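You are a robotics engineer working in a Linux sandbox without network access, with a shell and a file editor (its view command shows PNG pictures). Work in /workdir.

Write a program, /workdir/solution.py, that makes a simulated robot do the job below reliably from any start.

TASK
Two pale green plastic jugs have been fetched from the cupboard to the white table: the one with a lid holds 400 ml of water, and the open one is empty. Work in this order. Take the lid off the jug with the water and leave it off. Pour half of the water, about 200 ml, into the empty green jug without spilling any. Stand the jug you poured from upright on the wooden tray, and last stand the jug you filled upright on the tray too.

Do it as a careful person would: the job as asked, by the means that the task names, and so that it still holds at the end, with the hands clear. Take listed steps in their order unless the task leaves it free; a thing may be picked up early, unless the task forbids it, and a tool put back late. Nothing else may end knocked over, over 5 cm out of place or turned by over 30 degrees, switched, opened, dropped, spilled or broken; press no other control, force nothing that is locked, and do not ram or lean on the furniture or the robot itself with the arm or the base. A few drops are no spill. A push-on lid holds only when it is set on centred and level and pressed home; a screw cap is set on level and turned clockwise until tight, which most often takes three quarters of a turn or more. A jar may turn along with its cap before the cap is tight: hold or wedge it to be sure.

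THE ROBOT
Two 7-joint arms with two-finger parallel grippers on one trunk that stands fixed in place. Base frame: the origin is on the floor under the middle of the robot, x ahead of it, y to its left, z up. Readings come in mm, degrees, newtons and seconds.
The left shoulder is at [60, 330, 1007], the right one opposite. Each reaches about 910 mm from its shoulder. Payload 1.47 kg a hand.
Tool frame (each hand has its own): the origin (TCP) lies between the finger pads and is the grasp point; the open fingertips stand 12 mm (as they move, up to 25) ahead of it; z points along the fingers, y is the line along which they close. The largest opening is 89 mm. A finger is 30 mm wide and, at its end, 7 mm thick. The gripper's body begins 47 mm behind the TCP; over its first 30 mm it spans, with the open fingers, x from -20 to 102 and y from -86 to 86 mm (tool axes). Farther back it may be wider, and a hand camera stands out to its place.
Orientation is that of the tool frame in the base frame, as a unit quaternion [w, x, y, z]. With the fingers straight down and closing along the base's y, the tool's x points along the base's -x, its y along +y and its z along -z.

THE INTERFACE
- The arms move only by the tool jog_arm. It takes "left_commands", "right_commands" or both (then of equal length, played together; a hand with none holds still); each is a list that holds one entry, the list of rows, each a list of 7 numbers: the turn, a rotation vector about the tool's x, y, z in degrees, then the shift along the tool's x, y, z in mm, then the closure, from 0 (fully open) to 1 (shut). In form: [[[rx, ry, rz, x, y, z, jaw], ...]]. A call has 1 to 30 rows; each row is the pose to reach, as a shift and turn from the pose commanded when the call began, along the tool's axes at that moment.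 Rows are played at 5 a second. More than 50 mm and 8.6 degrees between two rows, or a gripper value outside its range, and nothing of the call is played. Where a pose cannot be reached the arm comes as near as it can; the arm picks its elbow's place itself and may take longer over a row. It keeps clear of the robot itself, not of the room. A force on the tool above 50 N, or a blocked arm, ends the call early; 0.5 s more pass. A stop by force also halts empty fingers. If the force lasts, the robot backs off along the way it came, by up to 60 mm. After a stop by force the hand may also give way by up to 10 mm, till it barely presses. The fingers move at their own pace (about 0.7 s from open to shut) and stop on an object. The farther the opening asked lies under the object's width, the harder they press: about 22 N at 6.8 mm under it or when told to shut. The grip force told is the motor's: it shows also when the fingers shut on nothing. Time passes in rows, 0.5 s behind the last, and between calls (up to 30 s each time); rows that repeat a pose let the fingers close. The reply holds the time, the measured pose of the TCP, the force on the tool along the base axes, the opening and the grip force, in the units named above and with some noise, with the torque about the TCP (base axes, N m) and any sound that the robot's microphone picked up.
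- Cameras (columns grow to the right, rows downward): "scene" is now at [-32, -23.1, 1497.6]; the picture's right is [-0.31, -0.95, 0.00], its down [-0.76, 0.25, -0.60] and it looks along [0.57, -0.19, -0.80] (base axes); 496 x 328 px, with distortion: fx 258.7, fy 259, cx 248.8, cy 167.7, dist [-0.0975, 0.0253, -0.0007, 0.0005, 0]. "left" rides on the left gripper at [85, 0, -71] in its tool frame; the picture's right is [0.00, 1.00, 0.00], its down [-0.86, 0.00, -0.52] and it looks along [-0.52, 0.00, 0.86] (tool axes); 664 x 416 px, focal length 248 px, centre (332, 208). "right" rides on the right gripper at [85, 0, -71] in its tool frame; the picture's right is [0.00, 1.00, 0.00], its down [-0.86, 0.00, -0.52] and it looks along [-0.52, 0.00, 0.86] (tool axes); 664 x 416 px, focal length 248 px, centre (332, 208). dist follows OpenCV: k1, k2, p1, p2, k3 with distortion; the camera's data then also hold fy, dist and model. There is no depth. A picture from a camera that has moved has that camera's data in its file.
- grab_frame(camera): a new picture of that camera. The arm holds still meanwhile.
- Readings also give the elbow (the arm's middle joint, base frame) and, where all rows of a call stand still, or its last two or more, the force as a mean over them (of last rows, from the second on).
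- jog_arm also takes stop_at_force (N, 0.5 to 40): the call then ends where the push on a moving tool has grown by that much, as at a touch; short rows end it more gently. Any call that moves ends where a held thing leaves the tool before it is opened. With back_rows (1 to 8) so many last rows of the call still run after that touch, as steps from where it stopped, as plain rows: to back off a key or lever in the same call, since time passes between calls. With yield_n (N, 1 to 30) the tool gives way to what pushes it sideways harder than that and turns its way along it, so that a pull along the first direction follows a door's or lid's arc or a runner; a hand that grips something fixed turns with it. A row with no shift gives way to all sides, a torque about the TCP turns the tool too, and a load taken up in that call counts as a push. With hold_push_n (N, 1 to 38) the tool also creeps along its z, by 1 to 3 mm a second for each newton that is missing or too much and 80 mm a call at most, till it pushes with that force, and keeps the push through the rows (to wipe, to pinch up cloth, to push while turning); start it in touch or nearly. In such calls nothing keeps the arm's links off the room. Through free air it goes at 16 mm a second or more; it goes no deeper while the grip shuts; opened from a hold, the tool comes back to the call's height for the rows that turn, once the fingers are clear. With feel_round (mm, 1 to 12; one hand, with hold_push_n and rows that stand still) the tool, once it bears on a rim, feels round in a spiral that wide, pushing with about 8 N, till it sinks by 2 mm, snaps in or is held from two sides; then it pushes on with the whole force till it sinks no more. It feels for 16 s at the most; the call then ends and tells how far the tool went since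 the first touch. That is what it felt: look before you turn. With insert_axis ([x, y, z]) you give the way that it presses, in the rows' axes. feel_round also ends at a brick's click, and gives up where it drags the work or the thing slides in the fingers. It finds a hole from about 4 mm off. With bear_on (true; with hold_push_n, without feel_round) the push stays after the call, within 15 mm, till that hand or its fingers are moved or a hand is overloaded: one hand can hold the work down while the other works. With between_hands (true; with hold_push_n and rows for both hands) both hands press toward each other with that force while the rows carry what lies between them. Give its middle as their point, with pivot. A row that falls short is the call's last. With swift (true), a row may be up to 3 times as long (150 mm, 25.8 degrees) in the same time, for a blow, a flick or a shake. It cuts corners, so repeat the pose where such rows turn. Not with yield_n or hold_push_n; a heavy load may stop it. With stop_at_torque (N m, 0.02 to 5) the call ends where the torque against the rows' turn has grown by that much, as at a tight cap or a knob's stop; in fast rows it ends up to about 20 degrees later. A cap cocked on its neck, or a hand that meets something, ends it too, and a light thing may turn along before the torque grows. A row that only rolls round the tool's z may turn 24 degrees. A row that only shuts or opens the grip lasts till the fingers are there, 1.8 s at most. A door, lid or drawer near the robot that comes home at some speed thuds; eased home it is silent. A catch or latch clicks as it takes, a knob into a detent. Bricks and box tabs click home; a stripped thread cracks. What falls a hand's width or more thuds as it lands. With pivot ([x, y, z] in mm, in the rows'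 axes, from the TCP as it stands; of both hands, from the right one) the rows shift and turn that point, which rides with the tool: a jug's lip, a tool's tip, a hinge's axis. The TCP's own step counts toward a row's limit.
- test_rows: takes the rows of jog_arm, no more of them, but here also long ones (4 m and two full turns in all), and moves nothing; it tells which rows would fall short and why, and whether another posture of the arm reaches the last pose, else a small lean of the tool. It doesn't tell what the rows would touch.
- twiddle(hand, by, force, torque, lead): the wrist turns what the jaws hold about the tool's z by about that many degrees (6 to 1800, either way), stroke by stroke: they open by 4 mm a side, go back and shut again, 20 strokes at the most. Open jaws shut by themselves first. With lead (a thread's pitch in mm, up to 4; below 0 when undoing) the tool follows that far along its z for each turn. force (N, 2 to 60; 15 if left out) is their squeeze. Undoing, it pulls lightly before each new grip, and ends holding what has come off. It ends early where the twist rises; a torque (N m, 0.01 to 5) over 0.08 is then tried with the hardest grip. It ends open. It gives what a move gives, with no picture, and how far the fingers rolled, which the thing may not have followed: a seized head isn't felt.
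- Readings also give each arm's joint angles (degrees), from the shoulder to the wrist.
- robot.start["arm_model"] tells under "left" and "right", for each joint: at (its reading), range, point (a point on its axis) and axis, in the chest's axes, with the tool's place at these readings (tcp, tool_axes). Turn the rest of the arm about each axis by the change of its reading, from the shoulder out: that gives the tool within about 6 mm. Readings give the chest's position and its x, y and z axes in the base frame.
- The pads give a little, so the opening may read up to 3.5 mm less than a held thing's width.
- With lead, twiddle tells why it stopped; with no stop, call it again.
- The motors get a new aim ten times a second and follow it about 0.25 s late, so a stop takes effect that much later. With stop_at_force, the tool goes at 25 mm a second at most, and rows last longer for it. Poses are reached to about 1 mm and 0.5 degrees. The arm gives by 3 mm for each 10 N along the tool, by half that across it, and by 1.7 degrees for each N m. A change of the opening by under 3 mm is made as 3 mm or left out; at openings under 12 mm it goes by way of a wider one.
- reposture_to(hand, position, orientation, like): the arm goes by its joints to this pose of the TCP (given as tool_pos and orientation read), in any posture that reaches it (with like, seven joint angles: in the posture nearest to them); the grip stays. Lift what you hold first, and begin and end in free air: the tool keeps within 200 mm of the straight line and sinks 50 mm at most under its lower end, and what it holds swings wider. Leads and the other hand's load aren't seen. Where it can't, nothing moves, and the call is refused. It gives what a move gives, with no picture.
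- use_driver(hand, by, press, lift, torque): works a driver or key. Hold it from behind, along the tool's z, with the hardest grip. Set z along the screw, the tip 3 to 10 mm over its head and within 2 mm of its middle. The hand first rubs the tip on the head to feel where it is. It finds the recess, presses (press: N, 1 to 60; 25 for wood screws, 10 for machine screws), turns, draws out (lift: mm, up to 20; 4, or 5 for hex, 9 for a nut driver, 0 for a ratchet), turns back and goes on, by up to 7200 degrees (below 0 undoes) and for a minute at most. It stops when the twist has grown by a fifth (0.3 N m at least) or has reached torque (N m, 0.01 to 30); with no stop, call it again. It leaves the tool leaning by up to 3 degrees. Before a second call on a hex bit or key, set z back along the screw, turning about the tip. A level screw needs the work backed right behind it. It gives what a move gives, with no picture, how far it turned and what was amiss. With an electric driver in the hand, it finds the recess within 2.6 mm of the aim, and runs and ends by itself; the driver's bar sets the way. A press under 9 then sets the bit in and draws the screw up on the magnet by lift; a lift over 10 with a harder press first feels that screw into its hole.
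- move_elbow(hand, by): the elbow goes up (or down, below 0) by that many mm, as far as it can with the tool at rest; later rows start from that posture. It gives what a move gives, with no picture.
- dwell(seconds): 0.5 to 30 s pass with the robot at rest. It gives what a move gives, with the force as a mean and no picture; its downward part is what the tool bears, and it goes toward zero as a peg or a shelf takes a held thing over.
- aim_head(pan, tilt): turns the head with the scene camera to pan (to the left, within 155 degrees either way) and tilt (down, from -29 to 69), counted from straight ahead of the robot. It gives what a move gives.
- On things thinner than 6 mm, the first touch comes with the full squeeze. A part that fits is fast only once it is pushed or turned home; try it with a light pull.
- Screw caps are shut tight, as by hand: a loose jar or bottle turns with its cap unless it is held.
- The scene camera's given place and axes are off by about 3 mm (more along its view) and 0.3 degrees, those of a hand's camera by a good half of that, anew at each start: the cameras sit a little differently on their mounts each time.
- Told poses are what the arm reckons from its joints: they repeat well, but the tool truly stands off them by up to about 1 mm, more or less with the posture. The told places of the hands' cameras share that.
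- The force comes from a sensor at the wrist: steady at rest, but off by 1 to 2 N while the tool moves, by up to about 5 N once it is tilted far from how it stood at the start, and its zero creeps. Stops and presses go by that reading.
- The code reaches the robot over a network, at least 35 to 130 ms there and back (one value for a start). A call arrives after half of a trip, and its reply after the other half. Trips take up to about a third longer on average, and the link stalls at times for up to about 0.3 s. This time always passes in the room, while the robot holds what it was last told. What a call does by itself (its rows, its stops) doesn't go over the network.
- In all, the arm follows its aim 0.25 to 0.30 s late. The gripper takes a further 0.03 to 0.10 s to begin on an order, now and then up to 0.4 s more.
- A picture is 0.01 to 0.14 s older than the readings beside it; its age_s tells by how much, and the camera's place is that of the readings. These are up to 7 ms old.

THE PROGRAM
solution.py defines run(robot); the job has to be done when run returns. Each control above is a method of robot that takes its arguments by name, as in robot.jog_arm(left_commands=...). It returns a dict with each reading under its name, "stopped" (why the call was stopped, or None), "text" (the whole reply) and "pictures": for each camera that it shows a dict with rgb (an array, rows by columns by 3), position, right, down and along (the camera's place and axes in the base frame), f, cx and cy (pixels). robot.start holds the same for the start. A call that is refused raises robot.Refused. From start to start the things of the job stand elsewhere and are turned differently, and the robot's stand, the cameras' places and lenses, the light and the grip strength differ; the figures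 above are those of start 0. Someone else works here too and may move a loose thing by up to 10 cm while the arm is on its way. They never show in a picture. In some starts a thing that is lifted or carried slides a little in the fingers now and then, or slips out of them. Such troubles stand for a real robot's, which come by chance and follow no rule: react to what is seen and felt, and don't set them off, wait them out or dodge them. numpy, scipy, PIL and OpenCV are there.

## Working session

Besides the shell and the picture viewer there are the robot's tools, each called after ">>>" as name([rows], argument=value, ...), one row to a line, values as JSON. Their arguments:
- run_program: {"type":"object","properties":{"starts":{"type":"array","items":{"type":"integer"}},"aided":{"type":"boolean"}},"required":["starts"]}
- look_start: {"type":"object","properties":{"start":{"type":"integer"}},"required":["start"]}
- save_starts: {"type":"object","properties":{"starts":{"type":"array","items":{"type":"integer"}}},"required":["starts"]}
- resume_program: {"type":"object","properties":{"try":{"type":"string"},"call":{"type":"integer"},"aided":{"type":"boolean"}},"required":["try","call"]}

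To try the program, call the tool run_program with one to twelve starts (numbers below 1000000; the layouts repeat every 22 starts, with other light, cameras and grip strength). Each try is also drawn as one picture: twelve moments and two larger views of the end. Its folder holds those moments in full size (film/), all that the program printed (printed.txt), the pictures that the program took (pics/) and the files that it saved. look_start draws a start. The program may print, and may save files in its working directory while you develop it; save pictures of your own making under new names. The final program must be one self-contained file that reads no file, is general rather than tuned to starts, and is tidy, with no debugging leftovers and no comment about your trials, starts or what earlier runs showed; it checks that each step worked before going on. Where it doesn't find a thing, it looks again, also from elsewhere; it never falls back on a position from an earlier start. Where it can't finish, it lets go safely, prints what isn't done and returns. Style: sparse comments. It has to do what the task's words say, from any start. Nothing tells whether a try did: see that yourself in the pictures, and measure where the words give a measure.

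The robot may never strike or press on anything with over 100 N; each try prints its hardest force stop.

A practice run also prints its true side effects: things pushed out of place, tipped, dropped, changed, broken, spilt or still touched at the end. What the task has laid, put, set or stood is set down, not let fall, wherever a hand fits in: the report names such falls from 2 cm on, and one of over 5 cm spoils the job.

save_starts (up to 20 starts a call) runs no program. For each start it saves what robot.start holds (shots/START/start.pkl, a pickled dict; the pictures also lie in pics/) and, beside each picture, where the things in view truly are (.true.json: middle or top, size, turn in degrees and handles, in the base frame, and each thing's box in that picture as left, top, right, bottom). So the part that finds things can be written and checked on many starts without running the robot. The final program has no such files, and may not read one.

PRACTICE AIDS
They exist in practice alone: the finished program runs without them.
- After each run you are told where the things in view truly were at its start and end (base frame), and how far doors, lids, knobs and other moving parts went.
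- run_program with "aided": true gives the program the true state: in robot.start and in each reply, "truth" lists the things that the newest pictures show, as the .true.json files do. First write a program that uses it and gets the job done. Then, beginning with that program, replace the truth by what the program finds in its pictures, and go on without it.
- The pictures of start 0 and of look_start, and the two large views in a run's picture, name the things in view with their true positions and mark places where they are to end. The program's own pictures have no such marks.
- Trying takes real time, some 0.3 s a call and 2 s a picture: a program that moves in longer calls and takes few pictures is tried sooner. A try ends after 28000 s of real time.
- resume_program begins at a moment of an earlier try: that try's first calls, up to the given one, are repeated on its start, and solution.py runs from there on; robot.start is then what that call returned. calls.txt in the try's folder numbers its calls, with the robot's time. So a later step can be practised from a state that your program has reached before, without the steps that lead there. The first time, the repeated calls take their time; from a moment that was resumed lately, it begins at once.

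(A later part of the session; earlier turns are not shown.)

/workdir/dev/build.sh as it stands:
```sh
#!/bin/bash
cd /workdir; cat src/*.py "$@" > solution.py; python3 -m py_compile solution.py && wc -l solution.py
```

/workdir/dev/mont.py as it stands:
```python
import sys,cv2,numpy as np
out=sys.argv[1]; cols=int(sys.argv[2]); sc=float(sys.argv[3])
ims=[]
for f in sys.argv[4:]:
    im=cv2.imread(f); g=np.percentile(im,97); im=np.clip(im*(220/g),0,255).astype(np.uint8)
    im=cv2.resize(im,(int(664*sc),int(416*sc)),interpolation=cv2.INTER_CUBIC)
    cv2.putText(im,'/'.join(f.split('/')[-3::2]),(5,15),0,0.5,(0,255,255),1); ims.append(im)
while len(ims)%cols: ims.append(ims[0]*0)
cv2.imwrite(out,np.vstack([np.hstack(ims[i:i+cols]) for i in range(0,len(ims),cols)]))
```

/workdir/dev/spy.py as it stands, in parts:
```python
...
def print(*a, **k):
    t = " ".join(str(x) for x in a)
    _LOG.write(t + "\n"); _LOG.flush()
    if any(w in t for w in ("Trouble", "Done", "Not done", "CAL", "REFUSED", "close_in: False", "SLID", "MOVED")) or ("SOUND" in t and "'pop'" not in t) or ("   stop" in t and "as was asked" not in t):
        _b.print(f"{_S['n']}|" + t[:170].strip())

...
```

```bash
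cd /workdir; grep -n "plan_taking\|close_in\|SOUND\|weigh\|tip\|lid at" runs/026_start4/log.txt | cut -c1-150
```

```text
7:[13 20s] plan_taking: full jug turning False None turn None
8:[13 20s] plan_taking: full jug turning True l+1 e0.97 c0.85 ['in'] yaw -134 turn r+0 e1.00 c0.20 ['in', 'turn', 'out'] yaw -5
12:[24 59s] close_in: True r+0 e1.00 c0.20 ['in', 'turn', 'out'] yaw -5 gap 26.0 27.9 F [ 0.3 -1.1 -0.3]
13:[32 78s] close_in: False l+1 e0.97 c0.85 ['in'] yaw -134 gap 23.7 0.1 F [ 0.6 -1.1  0.5]
17:[35 78s] plan_taking: full jug turning False r-1 e1.00 c0.83 ['in', 'to pour', 'pour', 'to stand', 'down', 'out'] yaw -134 turn None
21:[53 117s] weigh: right -0.20
23:[56 120s] close_in: True r-1 e1.00 c0.83 ['in', 'to pour', 'pour', 'to stand', 'down', 'out'] yaw -134 gap 8.7 27.5 F [-0.5 -3.   0.3]
30:[65 132s] close_in: True l+0 e1.00 c1.88 ['in', 'pull', 'to stand', 'down', 'out'] yaw -135 gap 10.3 27.7 F [-0.8  0.4  1.9]
32:   SOUND 67 {'heard': 'pop'}
39:   lid at None expected [ 460.3 -100.7]
40:[95 189s] weigh: right 4.41
45:[107 212s] tip: 54.0 poured 0 of 390 lag 3.5 q [-40.3  47.5  71.5 105.7  18.  106.2 -63.9]
46:[123 235s] weigh: right 5.27
49:[127 238s] tip: 54.0 poured 0 of 390 lag 3.5 q [-40.2  47.3  71.3 105.8  18.1 106.2 -64. ]
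50:[128 241s] tip: 62.1 poured 0 of 390 lag 3.5 q [-34.3  48.7  68.1 100.3  20.5 109.4 -55. ]
51:[130 249s] tip: 70.2 poured 0 of 390 lag 3.5 q [-29.3  50.1  65.3  95.3  23.1 112.2 -46. ]
52:[132 260s] tip: 54.0 poured 0 of 390 lag 3.5 q [-39.8  46.9  70.8 105.6  18.5 106.4 -64.1]
53:[148 282s] weigh: right 3.62
56:[152 285s] tip: 54.0 poured 169 of 390 lag 0.8 q [-39.8  46.7  70.6 105.8  18.6 106.4 -64.3]
57:[153 290s] tip: 69.4 poured 169 of 390 lag 0.8 q [-29.2  49.8  64.8  95.4  23.1 112.4 -46.9]
58:[154 292s] tip: 71.6 poured 169 of 390 lag 0.8 q [-28.   50.1  64.2  94.1  23.6 113.2 -44.6]
59:[156 303s] tip: 54.0 poured 169 of 390 lag 0.8 q [-40.2  46.9  71.2 105.9  18.3 106.1 -64. ]
60:[172 326s] weigh: right 3.20
61:[173 332s] tip: 0.0 poured 211 of 390 lag 0.1 q [ -77.3   54.6   83.7  138.1    1.4   81.5 -118. ]
76:[202 377s] plan_taking: empty jug turning False l-1 e1.00 c0.21 ['in', 'to stand', 'down', 'out'] yaw -14 turn None
80:[220 407s] weigh: left -0.97
82:[223 411s] close_in: True l-1 e1.00 c0.21 ['in', 'to stand', 'down', 'out'] yaw -14 gap 8.7 27.8 F [-0.7 -0.1  1. ]
83:[236 429s] weigh: left 1.79
```

>>> run_program(starts=[28,31,32,33,34,36,37,38,39,40,41,42], aided=true)

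```text
start 28: the program ran to its end; ended at 470 s after 258 calls; force stops 0; side effects: none; picture: runs/027_start28/film.png
truly, at the start (base frame, mm): jug middle [409.0, -123.0, 797.0], turned 14.0 degrees; jug middle [579.0, -1.0, 797.0], turned 5.0 degrees; tray top [817.0, -30.0, 719.0], turned -90.0 degrees; jug lid middle [404.0, -104.0, 882.0], turned 14.0 degrees
truly, at the end (base frame, mm): jug middle [829.0, 52.0, 806.0], turned -63.0 degrees; jug middle [798.0, -141.0, 806.0], turned -52.0 degrees; tray top [817.0, -30.0, 719.0], turned -90.0 degrees
234|CAL filled jug holds 222; poured 204; water 401; lag 2.2
258|Done.

start 31: the program ran to its end; ended at 454 s after 257 calls; force stops 0; side effects: none; picture: runs/027_start31/film.png
truly, at the start (base frame, mm): jug middle [520.0, -277.0, 797.0], turned -30.0 degrees; jug middle [509.0, -83.0, 797.0], turned 170.0 degrees; tray top [763.0, -95.0, 719.0], turned -89.0 degrees; jug lid middle [530.0, -260.0, 882.0], turned -30.0 degrees
truly, at the end (base frame, mm): jug middle [743.0, 5.0, 806.0], turned -67.0 degrees; jug middle [740.0, -193.0, 806.0], turned -130.0 degrees; tray top [763.0, -95.0, 719.0], turned -89.0 degrees
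120|[120 213s] check_grip: SLID [ 93.   -4.6 124. ] fit [ 0. -1.  7.] [ 0. -2.  0.] sup 0.84 [ 426.8 -120.4  744.6 -163.    54.     0. ] err [-0.6  2.7  1.7] yaw -1 tilt 53
145|[145 259s] check_grip: SLID [ 93.   -4.6 124. ] fit [0. 0. 0.] [0.  0.5 0. ] sup 0.85 [ 434.  -121.6  748.7 -163.    54.     0. ] err [0.6 2.4 1.7] yaw -2 tilt 53
176|[176 326s] check_grip: SLID [ 93.   -4.6 124. ] fit [ 0.  -0.5  0.5] [ 0.  -0.5  0. ] sup 0.87 [ 758.3   15.9  799.  -155.6    0.     0. ] err [-1.4  0.9  5.5] yaw -1 til
231|CAL filled jug holds 209; poured 195; water 393; lag 2.4
257|Done.

start 32: the program ran to its end; ended at 558 s after 313 calls; force stops 0; side effects: none; picture: runs/027_start32/film.png
truly, at the start (base frame, mm): jug middle [520.0, -384.0, 797.0], turned -30.0 degrees; jug middle [524.0, -194.0, 797.0], turned -2.0 degrees; tray top [770.0, -217.0, 719.0], turned -90.0 degrees; jug lid middle [530.0, -367.0, 882.0], turned -30.0 degrees
truly, at the end (base frame, mm): jug middle [724.0, -112.0, 806.0], turned -77.0 degrees; jug middle [740.0, -330.0, 806.0], turned -47.0 degrees; tray top [770.0, -217.0, 719.0], turned -90.0 degrees
287|CAL filled jug holds 269; poured 201; water 374; lag 2.9
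313|Done.

start 33: the program ran to its end; ended at 523 s after 307 calls; force stops 0; side effects: none; picture: runs/027_start33/film.png
truly, at the start (base frame, mm): jug middle [478.0, -264.0, 797.0], turned -21.0 degrees; jug middle [521.0, -31.0, 797.0], turned 131.0 degrees; tray top [770.0, -83.0, 719.0], turned -90.0 degrees; jug lid middle [485.0, -246.0, 882.0], turned -21.0 degrees
truly, at the end (base frame, mm): jug middle [756.0, -179.0, 806.0], turned -134.0 degrees; jug middle [763.0, 8.0, 806.0], turned -161.0 degrees; tray top [770.0, -83.0, 719.0], turned -90.0 degrees
282|CAL filled jug holds 229; poured 193; water 402; lag 4.0
307|Done.

start 34: the program ran to its end; ended at 440 s after 251 calls; force stops 0; side effects: none; picture: runs/027_start34/film.png
truly, at the start (base frame, mm): jug middle [513.0, -226.0, 797.0], turned -176.0 degrees; jug middle [492.0, 153.0, 797.0], turned -77.0 degrees; tray top [742.0, 20.0, 719.0], turned -90.0 degrees; jug lid middle [514.0, -245.0, 882.0], turned -176.0 degrees
truly, at the end (base frame, mm): jug middle [742.0, 126.0, 806.0], turned 104.0 degrees; jug middle [726.0, -64.0, 806.0], turned -120.0 degrees; tray top [742.0, 20.0, 719.0], turned -90.0 degrees
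226|CAL filled jug holds 184; poured 197; water 404; lag 2.1
251|Done.

start 36: the program ran to its end; ended at 477 s after 254 calls; force stops 0; side effects: none; picture: runs/027_start36/film.png
truly, at the start (base frame, mm): jug middle [478.0, -212.0, 797.0], turned 36.0 degrees; jug middle [465.0, 11.0, 797.0], turned 106.0 degrees; tray top [739.0, 20.0, 719.0], turned -90.0 degrees; jug lid middle [467.0, -196.0, 882.0], turned 36.0 degrees
truly, at the end (base frame, mm): jug middle [721.0, 113.0, 806.0], turned -63.0 degrees; jug middle [753.0, -99.0, 806.0], turned 60.0 degrees; tray top [739.0, 20.0, 719.0], turned -90.0 degrees
98|[98 198s] check_grip: SLID [ 93.   -2.6 112.5] fit [ 0.   8.5 -4. ] [0.  4.5 0. ] sup 0.79 [ 358.5 -116.9  793.6 -123.    -0.     0. ] err [-0.1  0.7  3.1] yaw -0 tilt 0
227|CAL filled jug holds 199; poured 202; water 400; lag 1.1
254|Done.

start 37: the program ran to its end; ended at 419 s after 227 calls; force stops 0; side effects: none; picture: runs/027_start37/film.png
truly, at the start (base frame, mm): jug middle [520.0, -331.0, 797.0], turned -30.0 degrees; jug middle [520.0, -70.0, 797.0], turned 19.0 degrees; tray top [770.0, -164.0, 719.0], turned -90.0 degrees; jug lid middle [530.0, -314.0, 882.0], turned -30.0 degrees
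truly, at the end (base frame, mm): jug middle [765.0, -73.0, 806.0], turned -80.0 degrees; jug middle [712.0, -245.0, 806.0], turned -50.0 degrees; tray top [770.0, -164.0, 719.0], turned -90.0 degrees
202|CAL filled jug holds 168; poured 181; water 373; lag 0.1
227|Done.

start 38: the program ran to its end; ended at 457 s after 265 calls; force stops 0; side effects: none; picture: runs/027_start38/film.png
truly, at the start (base frame, mm): jug middle [540.0, -248.0, 797.0], turned 131.0 degrees; jug middle [573.0, 32.0, 797.0], turned -91.0 degrees; tray top [820.0, -76.0, 719.0], turned -90.0 degrees; jug lid middle [525.0, -261.0, 882.0], turned 131.0 degrees
truly, at the end (base frame, mm): jug middle [831.0, 30.0, 806.0], turned 134.0 degrees; jug middle [799.0, -177.0, 806.0], turned -73.0 degrees; tray top [820.0, -76.0, 719.0], turned -90.0 degrees
236|CAL filled jug holds 202; poured 194; water 409; lag 3.0
239|REFUSED reposture_to it found no way there; nothing moved
265|Done.

start 39: the program ran to its end; ended at 462 s after 253 calls; force stops 0; side effects: none; picture: runs/027_start39/film.png
truly, at the start (base frame, mm): jug middle [457.0, -271.0, 797.0], turned 170.0 degrees; jug middle [472.0, -84.0, 797.0], turned 115.0 degrees; tray top [770.0, -155.0, 719.0], turned -90.0 degrees; jug lid middle [454.0, -290.0, 882.0], turned 170.0 degrees
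truly, at the end (base frame, mm): jug middle [784.0, -59.0, 806.0], turned -77.0 degrees; jug middle [783.0, -268.0, 806.0], turned 51.0 degrees; tray top [770.0, -155.0, 719.0], turned -90.0 degrees
227|CAL filled jug holds 195; poured 204; water 394; lag 1.8
253|Done.

start 40: the program ran to its end; ended at 272 s after 161 calls; force stops 0; side effects: jug tipped; jug tipped; spilled 380 ml or g; spilled 380 ml, and the words allow no drop; jug was dropped, not set down; something was spilt; picture: runs/027_start40/film.png
truly, at the start (base frame, mm): jug middle [520.0, -341.0, 797.0], turned -30.0 degrees; jug middle [530.0, -94.0, 797.0], turned -9.0 degrees; tray top [770.0, -174.0, 719.0], turned -90.0 degrees; jug lid middle [530.0, -324.0, 882.0], turned -30.0 degrees
truly, at the end (base frame, mm): jug middle [503.0, -346.0, 750.0], turned 93.0 degrees; jug middle [321.0, 126.0, 40.0], turned 91.0 degrees; tray top [770.0, -174.0, 719.0], turned -90.0 degrees
91|Trouble: the full jug slipped out of the fingers
95|stop 95 reposture_to stopped (left hand): the held thing left the tool; the commanded pose is now the measured one [2.7, 3.0, 1.5] [0.0, 0.8, 1.5]
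95|SOUND 95 {'heard': 'thud'}
95|Trouble: the left arm was stopped: stopped (left hand): the held thing left the tool; the commanded pose is now the measured one
96|SOUND 96 {'heard': 'thud, thud'}
106|REFUSED reposture_to it found no way there; nothing moved
130|Trouble: a thing is no longer in sight
157|Trouble: a thing is no longer in sight
161|Not done: pour half of the water; stand the jug poured from on the tray; stand the filled jug on the tray.

start 41: the program ran to its end; ended at 473 s after 259 calls; force stops 0; side effects: none; picture: runs/027_start41/film.png
truly, at the start (base frame, mm): jug middle [499.0, -229.0, 797.0], turned -12.0 degrees; jug middle [513.0, 15.0, 797.0], turned 180.0 degrees; tray top [770.0, -75.0, 719.0], turned -90.0 degrees; jug lid middle [503.0, -210.0, 882.0], turned -12.0 degrees
truly, at the end (base frame, mm): jug middle [755.0, 32.0, 806.0], turned -65.0 degrees; jug middle [755.0, -158.0, 806.0], turned -139.0 degrees; tray top [770.0, -75.0, 719.0], turned -90.0 degrees
233|CAL filled jug holds 194; poured 219; water 424; lag 2.0
259|Done.

start 42: the program ran to its end; ended at 428 s after 239 calls; force stops 0; side effects: none; picture: runs/027_start42/film.png
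truly, at the start (base frame, mm): jug middle [515.0, -268.0, 797.0], turned -60.0 degrees; jug middle [549.0, 4.0, 797.0], turned 55.0 degrees; tray top [820.0, -119.0, 719.0], turned -90.0 degrees; jug lid middle [532.0, -258.0, 882.0], turned -60.0 degrees
truly, at the end (base frame, mm): jug middle [829.0, -46.0, 806.0], turned -73.0 degrees; jug middle [839.0, -236.0, 806.0], turned 49.0 degrees; tray top [820.0, -119.0, 719.0], turned -90.0 degrees
214|CAL filled jug holds 210; poured 201; water 406; lag 2.1
239|Done.
```

```bash
cd /workdir; head -52 runs/027_start40/log.txt | tail -40 | cut -c1-190; sed -n 76,100p runs/027_start40/calls.txt | tr '\n' ';'; ls runs/027_start40/film
```

```text
   repost 30 left [ -2.1  57.4  76.  115.2  24.1 -21.4 -78.8] off [ 0.3 -1.7 -2.1  0.8 -5.2  0.3  6.4]
[32 61s] locate: empty jug False 2v [ 530.   -79.5 -102. ] err [-4.1 -4.6 -0.5] yaw -3 tilt 0
[32 61s] locate: full jug True 2v [ 533.5 -324.  -169.5] err [ 3.3 -0.6 -0.5] yaw 0 tilt 0
[34 64s] locate: full jug True 1v [ 533.  -323.5 -168. ] err [ 2.9 -0.6 -0.5] yaw 2 tilt 0
[45 80s] weigh: left -0.39
[46 80s] locate: full jug True 1v [ 533.  -324.5 -168. ] err [ 2.9 -1.6 -0.5] yaw 2 tilt 0
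[48 84s] close_in: True l+1 e0.92 c0.88 ['in', 'to pour', 'pour', 'to stand', 'down', 'out'] yaw -170 gap 8.9 28.0 F [-0.7 -0.4  0.8]
   repost 51 right [-80.8  -5.6  78.7 108.9   5.8  72.3 -15.9] off [ 7.4  2.7 -6.  -0.2 -2.9  0.   2.2]
[53 90s] locate: empty jug True 2v [533.5 -75.  -99.5] err [ 0.3 -0.2 -0.5] yaw -0 tilt 0
[53 90s] locate: full jug True 2v [ 531.  -321.5 -167. ] err [-0.  -0.9 -0.5] yaw 1 tilt 0
   tab -2.0
[55 93s] locate: full jug True 1v [ 532.5 -321.  -167.5] err [ 1.5 -0.2 -0.5] yaw 0 tilt 0
   tab -4.0
[57 96s] close_in: True r+0 e1.00 c0.94 ['in', 'pull', 'to stand', 'down', 'out'] yaw -168 gap 10.3 28.5 F [-1.1  2.7  0.8]
[58 97s] downward: right -0.83 z 710.0
   SOUND 59 {'heard': 'pop'}
[61 107s] downward: right -0.18 z 760.0
   stop 68 jog_arm stopped in row 12 (right hand): the force on the tool changed by as much as was asked; the commanded pose now lies on the row's line, as far along as  [-0.1, 0.2, 0.3] [0.
   stop 69 jog_arm stopped in row 5 (right hand): the force on the tool changed by as much as was asked; the commanded pose now lies on the row's line, as far along as t [0.0, 0.3, 0.3] [0.0
[71 134s] set_down: 
   lid_colour 0.06
   lid_colour 0.04
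   lid at None expected [591.7  98.5]
[87 156s] weigh: left 4.45
[90 164s] watch: right [ 616.2 -336.6 1042.4]
Trouble: the full jug slipped out of the fingers
   stop 95 reposture_to stopped (left hand): the held thing left the tool; the commanded pose is now the measured one [2.7, 3.0, 1.5] [0.0, 0.8, 1.5]
   repost 95 left [-17.8   2.2  36.  104.7  28.4  45.2  21.1] off [  9.8   9.2  12.9  -2.2 -10.5 -17.9 -27.6]
   SOUND 95 {'heard': 'thud'}
Trouble: the left arm was stopped: stopped (left hand): the held thing left the tool; the commanded pose is now the measured one
   SOUND 96 {'heard': 'thud, thud'}
[102 187s] locate: full jug False 3v [ 533.  -324.5 -168. ] err [10.9 17.4 46.5] yaw -171 tilt 86
[104 192s] watch: left [ 489.5 -195.  1024.9]
   REFUSED reposture_to it found no way there; nothing moved
   repost 107 right [-57.1  10.5  36.8 139.8 -32.7 119.4 113.8] off [ 4.1 -0.7 -4.1  0.3  0.1 -0.6 -0.5]
   repost 108 right [-93.9  19.3  53.6 143.8 -49.7 130.2  98.4] off [ 5.1 -2.2 -5.1  0.2  0.3 -2.  -1.8]
   repost 109 right [-130.6   28.2   70.5  147.7  -66.7  141.    83.1] off [ 4.1 -5.  -4.4  0.5  0.7 -4.6 -2.2]
   repost 110 right [-92.4  29.2  84.2 149.4 -67.5 135.9 103.1] off [ 0.5 -4.9 -0.9  0.5  0.8 -4.3 -1.9]
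[112 205s] watch: right [ 290.7 -165.3 1010.4]
[115 205s] locate: full jug False 3v [ 533.  -324.5 -168. ] err [10.9 17.4 46.5] yaw -171 tilt 86
76 138.3 s grab_frame;77 141.6 s jog_arm;78 143.0 s jog_arm;79 144.4 s jog_arm;80 145.8 s jog_arm;81 147.2 s jog_arm;82 148.6 s jog_arm;83 150.1 s jog_arm;84 151.5 s jog_arm;85 152.9 s jog_arm;86 154.3 s jog_arm;87 155.7 s jog_arm;88 157.7 s test_rows;89 161.4 s reposture_to;90 164.2 s reposture_to;91 167.4 s jog_arm;92 169.8 s jog_arm;93 173.0 s jog_arm;94 174.9 s jog_arm;95 177.1 s reposture_to;96 179.6 s reposture_to;97 181.4 s reposture_to;98 184.4 s reposture_to;99 187.3 s reposture_to;100 187.3 s grab_frame;00_0s.png
01_16s.png
02_36s.png
03_59s.png
04_79s.png
05_102s.png
06_125s.png
07_154s.png
08_188s.png
09_218s.png
10_247s.png
11_272s.png
```

View /workdir/runs/027_start40/film.png

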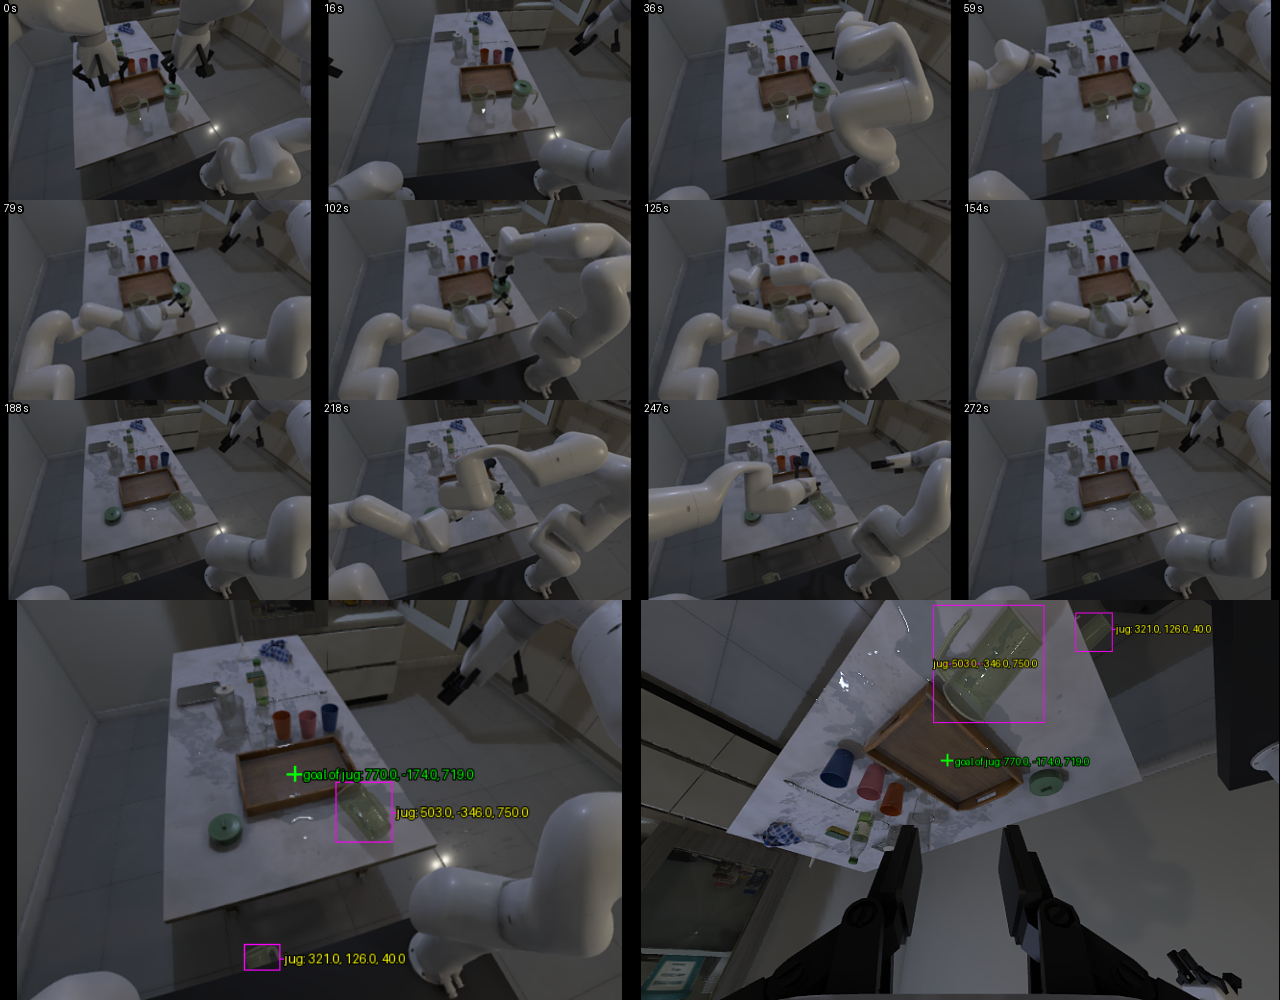

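```bash
cd /workdir; cat > dev/x1.py <<'E'

def run(robot):
    s = robot.start
    print(s["text"][:900])
    for k in range(2):
        out = robot.dwell(seconds=1)
        print(out["left_finger_gap"], out["left_gripper_force"], out["left_mean force"], out["left_ft_torque"], out["left_tool_pos"])
    for c in ("left", "right", "scene"):
        out = robot.grab_frame(camera=c)
        cv2.imwrite(f"my_{c}.png", out["pictures"][c]["rgb"][..., ::-1])
    print([(t["name"], t.get("centre"), t.get("yaw"), t.get("tilt")) for t in out["truth"]])
E
dev/build.sh dev/x1.py
```

```text
1485 solution.py
```

>>> resume_program(try="027_start40", call=91, aided=true)

```text
start 40: the program ran to its end; ended at 171 s after 5 calls; force stops 0; side effects: jug is still touched; picture: runs/028_start40/film.png
truly, at the start (base frame, mm): jug middle [520.0, -341.0, 797.0], turned -30.0 degrees; jug middle [530.0, -94.0, 797.0], turned -9.0 degrees; tray top [770.0, -174.0, 719.0], turned -90.0 degrees; jug lid middle [530.0, -324.0, 882.0], turned -30.0 degrees
truly, at the end (base frame, mm): jug middle [497.0, -324.0, 969.0], turned -76.0 degrees; jug middle [530.0, -94.0, 797.0], turned -9.0 degrees; tray top [770.0, -174.0, 719.0], turned -90.0 degrees; wooden tray middle [770.0, -174.0, 741.0], turned -90.0 degrees
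clock: 167.4
left_tool_pos: [434.8, -335.0, 1017.3]
left_orientation: [0.366, 0.648, -0.52, 0.419]
left_contact_force: [-4.4, -2.5, -10.5]
left_ft_torque: [-0.15, 1.16, -0.34]
left_finger_gap: 16.3
left_gripper_force: 28.4
left_joint angles: [16.2, 47.6, 60.4, 96.8, 24.5, -10.4, -63.5]
left_elbow: [272.1, 220.9, 1185.1]
right_tool_pos: [617.4, -334.6, 1046.1]
right_orientation: [-0.504, 0.633, 0.495, 0.315]
right_contact_force: [3.6, 3.0, 6.5]
right_ft_torque: [0.03, 0.09, -0.22]
right_finger_gap: 40.1
right_gripper_force: 0.1
right_joint angles: [-7.8, 40.1, -26.8, 72.8, 74.3, 119.8, -104.5]
right_elbow: [278.9, -384.1, 1201.0]
left joints allow a turn about the tool's z of: [210.0, -290.0]
chest position: [-0.0, -0.0, 1007.0]
chest axes: [[1.0, 0.0, -0.0001], [0.0, 1.0, 0.0001], [0.0001, -0.0001, 1.0]]
head pan, tilt: [-17.7, 50.1]
16.3 28.1 [-4.21, -2.4, -10.6] [-0.17, 1.15, -0.34] [434.9, -335.0, 1017.6]
16.3 28.1 [-4.15, -2.42, -10.57] [-0.17, 1.17, -0.38] [434.9, -335.0, 1017.6]
[('jug', [497.0, -324.0, 969.0], -76.0, 15), ('jug', [530.0, -94.0, 797.0], -9.0, 0), ('tray', None, -90.0, None), ('wooden tray', [770.0, -174.0, 741.0], -90.0, 0)]
```

```bash
cd /workdir; ls runs/028_start40; python3 dev/mont.py dev/o.png 2 1 runs/028_start40/my_left.png runs/028_start40/my_right.png runs/028_start40/my_scene.png
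```

```text
calls.txt
film
film.png
my_left.png
my_right.png
my_scene.png
pics
printed.txt
solution.py
```

View /workdir/dev/o.png

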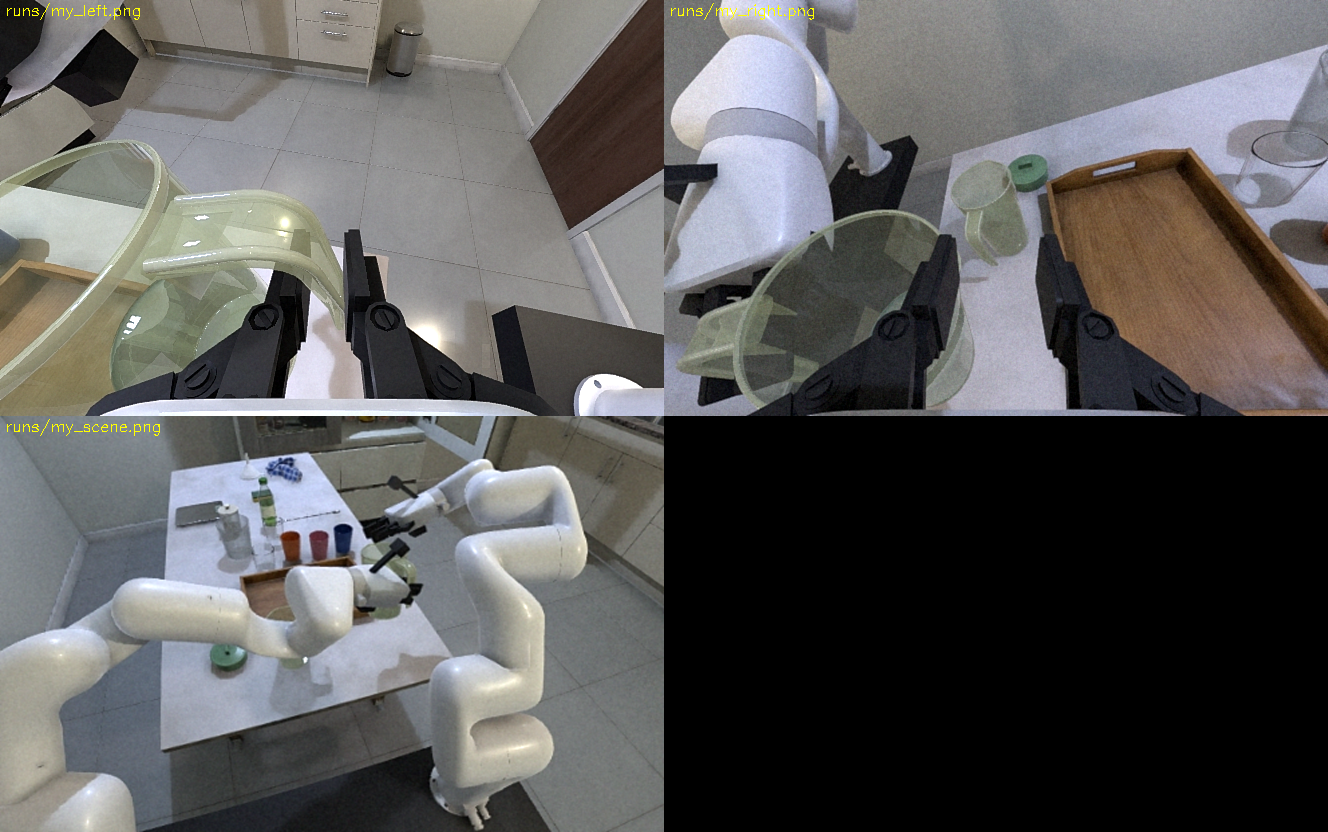

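```bash
cd /workdir; grep "weigh\|tip\|CAL\|check_grip\|plan_taking\|close_in" runs/027_start32/log.txt | cut -c1-170; grep "weigh\|tip\|CAL" runs/027_start37/log.txt | cut -c1-120
```

```text
[11 14s] plan_taking: full jug turning False None turn None
[11 14s] plan_taking: full jug turning True l+1 e0.94 c0.90 ['in', 'to pour', 'pour', 'to stand', 'down', 'out'] yaw -161 turn r+0 e1.00 c0.05 ['in', 'turn', 'out'] yaw -
[21 34s] close_in: True r+0 e1.00 c0.05 ['in', 'turn', 'out'] yaw -121 gap 25.2 28.4 F [ 0.1 -0.4 -0.2]
[43 68s] weigh: left -0.18
[46 71s] close_in: True l+1 e0.94 c0.90 ['in', 'to pour', 'pour', 'to stand', 'down', 'out'] yaw -161 gap 8.8 28.4 F [-0.5 -0.6  0.3]
[55 84s] close_in: True r+0 e1.00 c0.81 ['in', 'pull', 'to stand', 'down', 'out'] yaw -158 gap 10.4 27.6 F [-1.   2.   0.1]
[85 141s] weigh: left 4.28
[95 159s] check_grip: [ 93.  -11.1 116.5] fit [0.  2.  0.5] [0. 0. 0.] sup 0.92 [ 375.6 -212.9  790.  -166.7    0.     0. ] err [ 0.6 -1.4  0.5] yaw -1 tilt 0
[96 167s] tip: 54.0 poured 0 of 374 lag 3.5 q [-24.6  69.3  84.7 130.1 -17.3  -9.   -1.9]
[112 189s] weigh: left 4.20
[115 189s] check_grip: [ 93.  -11.1 116.5] fit [ 0.   1.5 -1. ] [ 0.  -0.5  0. ] sup 0.89 [ 453.7 -192.3  748.7 -166.7   54.     0. ] err [ 0.3 -2.6 -0.3] yaw 0 tilt 54
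[116 193s] tip: 54.0 poured 0 of 374 lag 3.5 q [-24.8  69.1  84.9 130.1 -17.   -8.5  -1.4]
[117 196s] tip: 62.8 poured 0 of 374 lag 3.5 q [-26.6  74.8  87.5 127.7 -15.   -3.5   0.8]
[119 204s] tip: 70.8 poured 0 of 374 lag 3.5 q [-27.4  79.5  89.5 125.1 -12.4   0.4   3. ]
[121 215s] tip: 54.0 poured 0 of 374 lag 3.5 q [-24.9  69.7  84.9 130.3 -17.2  -8.7  -1.8]
[137 237s] weigh: left 2.65
[140 237s] check_grip: [ 93.  -11.1 116.5] fit [ 0.   2.5 -1.5] [0. 0. 0.] sup 0.89 [ 453.2 -191.3  748.7 -166.7   54.     0. ] err [ 0.8 -1.6 -0.3] yaw 0 tilt 54
[141 240s] tip: 54.0 poured 157 of 374 lag 1.2 q [-24.9  69.6  84.9 130.3 -17.2  -8.7  -1.7]
[142 245s] tip: 69.6 poured 157 of 374 lag 1.2 q [-27.3  78.4  89.2 125.4 -12.7   0.    2.7]
[143 248s] tip: 72.6 poured 157 of 374 lag 1.2 q [-27.6  80.4  89.9 124.6 -11.8   1.4   3.4]
[145 259s] tip: 54.0 poured 157 of 374 lag 1.2 q [-25.1  69.8  85.  130.3 -17.1  -8.4  -1.9]
[161 281s] weigh: left 2.57
[164 281s] check_grip: [ 93.  -11.1 116.5] fit [ 0.   2.  -0.5] [ 0.  -0.5  0. ] sup 0.89 [ 453.7 -190.8  748.7 -166.7   54.     0. ] err [ 0.3 -2.1  0.7] yaw 0 tilt 54
[165 284s] tip: 54.0 poured 165 of 374 lag 2.5 q [-25.   69.8  85.  130.2 -17.2  -8.4  -1.8]
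[166 289s] tip: 70.0 poured 165 of 374 lag 2.5 q [-27.3  79.1  89.4 125.3 -12.6   0.1   2.6]
[167 293s] tip: 73.9 poured 165 of 374 lag 2.5 q [-27.5  80.8  90.2 124.  -11.3   1.8   3.7]
[169 304s] tip: 54.0 poured 165 of 374 lag 2.5 q [-25.   69.4  85.  130.2 -16.9  -8.4  -1.8]
[185 327s] weigh: left 2.45
[188 327s] check_grip: [ 93.  -11.1 116.5] fit [0. 1. 0.] [ 0. -1.  0.] sup 0.89 [ 453.7 -191.3  748.7 -166.7   54.     0. ] err [ 0.3 -2.6 -0.3] yaw 0 tilt 54
[189 330s] tip: 54.0 poured 178 of 374 lag 3.3 q [-25.   69.4  85.  130.3 -16.9  -8.4  -1.8]
[190 335s] tip: 70.6 poured 178 of 374 lag 3.3 q [-27.4  79.1  89.5 125.1 -12.3   0.5   2.7]
[191 339s] tip: 74.6 poured 178 of 374 lag 3.3 q [-27.7  81.3  90.4 123.7 -10.9   2.3   3.8]
[193 350s] tip: 54.0 poured 178 of 374 lag 3.3 q [-25.   69.7  84.9 130.3 -17.   -8.7  -2.1]
[209 373s] weigh: left 2.22
[210 379s] tip: 0.0 poured 201 of 374 lag 2.9 q [ 16.5  39.7  51.4 139.6  -3.3 -50.2 -31.2]
[220 396s] check_grip: [ 93.  -11.1 116.5] fit [0.  2.5 0.5] [ 0.  -0.5  0. ] sup 0.93 [ 743.  -109.5  799.  -167.8   -0.     0. ] err [ 0.9 -2.6  2.5] yaw -1 tilt 0
[239 427s] plan_taking: empty jug turning False None turn None
[239 427s] plan_taking: empty jug turning True r+1 e1.00 c0.30 ['in', 'to stand', 'down', 'out'] yaw 170 turn r+0 e1.00 c0.14 ['in', 'turn', 'out'] yaw -94
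[248 450s] close_in: True r+0 e1.00 c0.14 ['in', 'turn', 'out'] yaw -94 gap 25.6 28.4 F [-0.1 -0.2  0.1]
[271 489s] weigh: right -1.38
[274 492s] close_in: True r+1 e1.00 c0.30 ['in', 'to stand', 'down', 'out'] yaw 170 gap 8.8 28.1 F [-0.1 -0.7  1.3]
[287 510s] weigh: right 2.05
   CAL filled jug holds 269; poured 201; water 374; lag 2.9
[298 528s] check_grip: [ 93.  -11.1 116.5] fit [0.  2.5 1.5] [0.  1.5 0. ] sup 0.76 [ 756.  -320.   799.  -137.1    0.     0. ] err [ 2.7 -3.3  0.5] yaw -0 tilt 1
[46 88s] weigh: left -0.15
[89 169s] weigh: left 4.29
[100 195s] tip: 54.0 poured 0 of 373 lag 3.5 q [-47.2  74.6 101.4 148.5  35.6 -12.7 -50.3]
[116 219s] weigh: left 4.26
[120 223s] tip: 54.0 poured 0 of 373 lag 3.5 q [-47.1  74.4 101.1 148.4  34.7 -12.6 -49.3]
[121 226s] tip: 62.8 poured 0 of 373 lag 3.5 q [-49.1  74.3 101.1 145.1  37.9  -5.8 -44.4]
[123 234s] tip: 70.9 poured 0 of 373 lag 3.5 q [-50.3  73.1 101.3 141.4  45.2   0.2 -43.6]
[125 245s] tip: 54.0 poured 0 of 373 lag 3.5 q [-46.9  74.9 101.8 148.   38.2 -12.9 -52.5]
[141 269s] weigh: left 2.48
[142 275s] tip: 0.0 poured 181 of 373 lag 0.1 q [-14.7  71.5  80.5 157.9  10.7 -63.7 -75.3]
[186 350s] weigh: left -0.79
[202 373s] weigh: left 1.65
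   CAL filled jug holds 168; poured 181; water 373; lag 0.1
```

```bash
cd /workdir; ls runs/027_start32/pics/*.png | xargs -n1 basename | tr '\n' ' '; grep -n "locate: .* 1v" runs/027_start32/log.txt | cut -c1-110
```

```text
000_left.png 000_right.png 000_scene.png 006_left.png 007_right.png 008_scene.png 010_left.png 011_right.png 012_scene.png 016_right.png 017_scene.png 019_right.png 021_right.png 034_left.png 035_scene.png 037_left.png 052_left.png 059_right.png 060_scene.png 062_right.png 087_left.png 088_right.png 089_scene.png 112_left.png 113_right.png 114_scene.png 135_left.png 136_right.png 137_scene.png 164_left.png 165_right.png 166_scene.png 190_left.png 191_right.png 192_scene.png 216_left.png 217_right.png 218_scene.png 251_left.png 252_right.png 253_scene.png 268_left.png 269_right.png 270_scene.png 271_left.png 272_right.png 273_scene.png 277_right.png 278_scene.png 280_right.png 292_right.png 293_scene.png 295_right.png 307_right.png 333_left.png 334_right.png 335_scene.png 349_left.png 350_right.png 351_scene.png 11:[17 28s] locate: full jug True 1v [ 525. -371. -119.] err [-4.5 -4.1 -0.5] yaw 1 tilt 0
12:[19 30s] locate: full jug True 1v [ 526.5 -369.5 -119. ] err [-3.  -2.6 -0.5] yaw 1 tilt 0
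16:[32 52s] locate: full jug True 1v [ 532. -367. -158.] err [ 0.9  1.7 -0.5] yaw 3 tilt 0
18:[44 68s] locate: full jug True 1v [ 531.5 -367.  -158.5] err [ 0.4  1.9 -0.5] yaw 2 tilt 0
23:[53 81s] locate: full jug True 1v [ 528.5 -366.5 -157.5] err [-1.5 -1.  -0.5] yaw 0 tilt 0
88:[246 446s] locate: empty jug True 1v [ 524.5 -175.5  -91.5] err [-0.  -1.  -0.5] yaw 0 tilt 0
93:[260 473s] locate: empty jug True 1v [ 524. -176.  173.] err [-2.4 -2.6 -0.5] yaw 2 tilt 0
95:[272 489s] locate: empty jug True 1v [ 524. -175.  173.] err [-2.4 -1.6 -0.5] yaw 2 tilt 0
```

```bash
cd /workdir/runs/027_start32/pics; python3 ../../../dev/mont.py ../../../dev/o.png 2 1 037_left.png 052_left.png 112_left.png 251_left.png 295_right.png 333_right.png 334_right.png 2>/dev/null || python3 ../../../dev/mont.py ../../../dev/o.png 2 1 037_left.png 052_left.png 112_left.png 251_left.png 295_right.png 334_right.png
```

```text
(no output)
```

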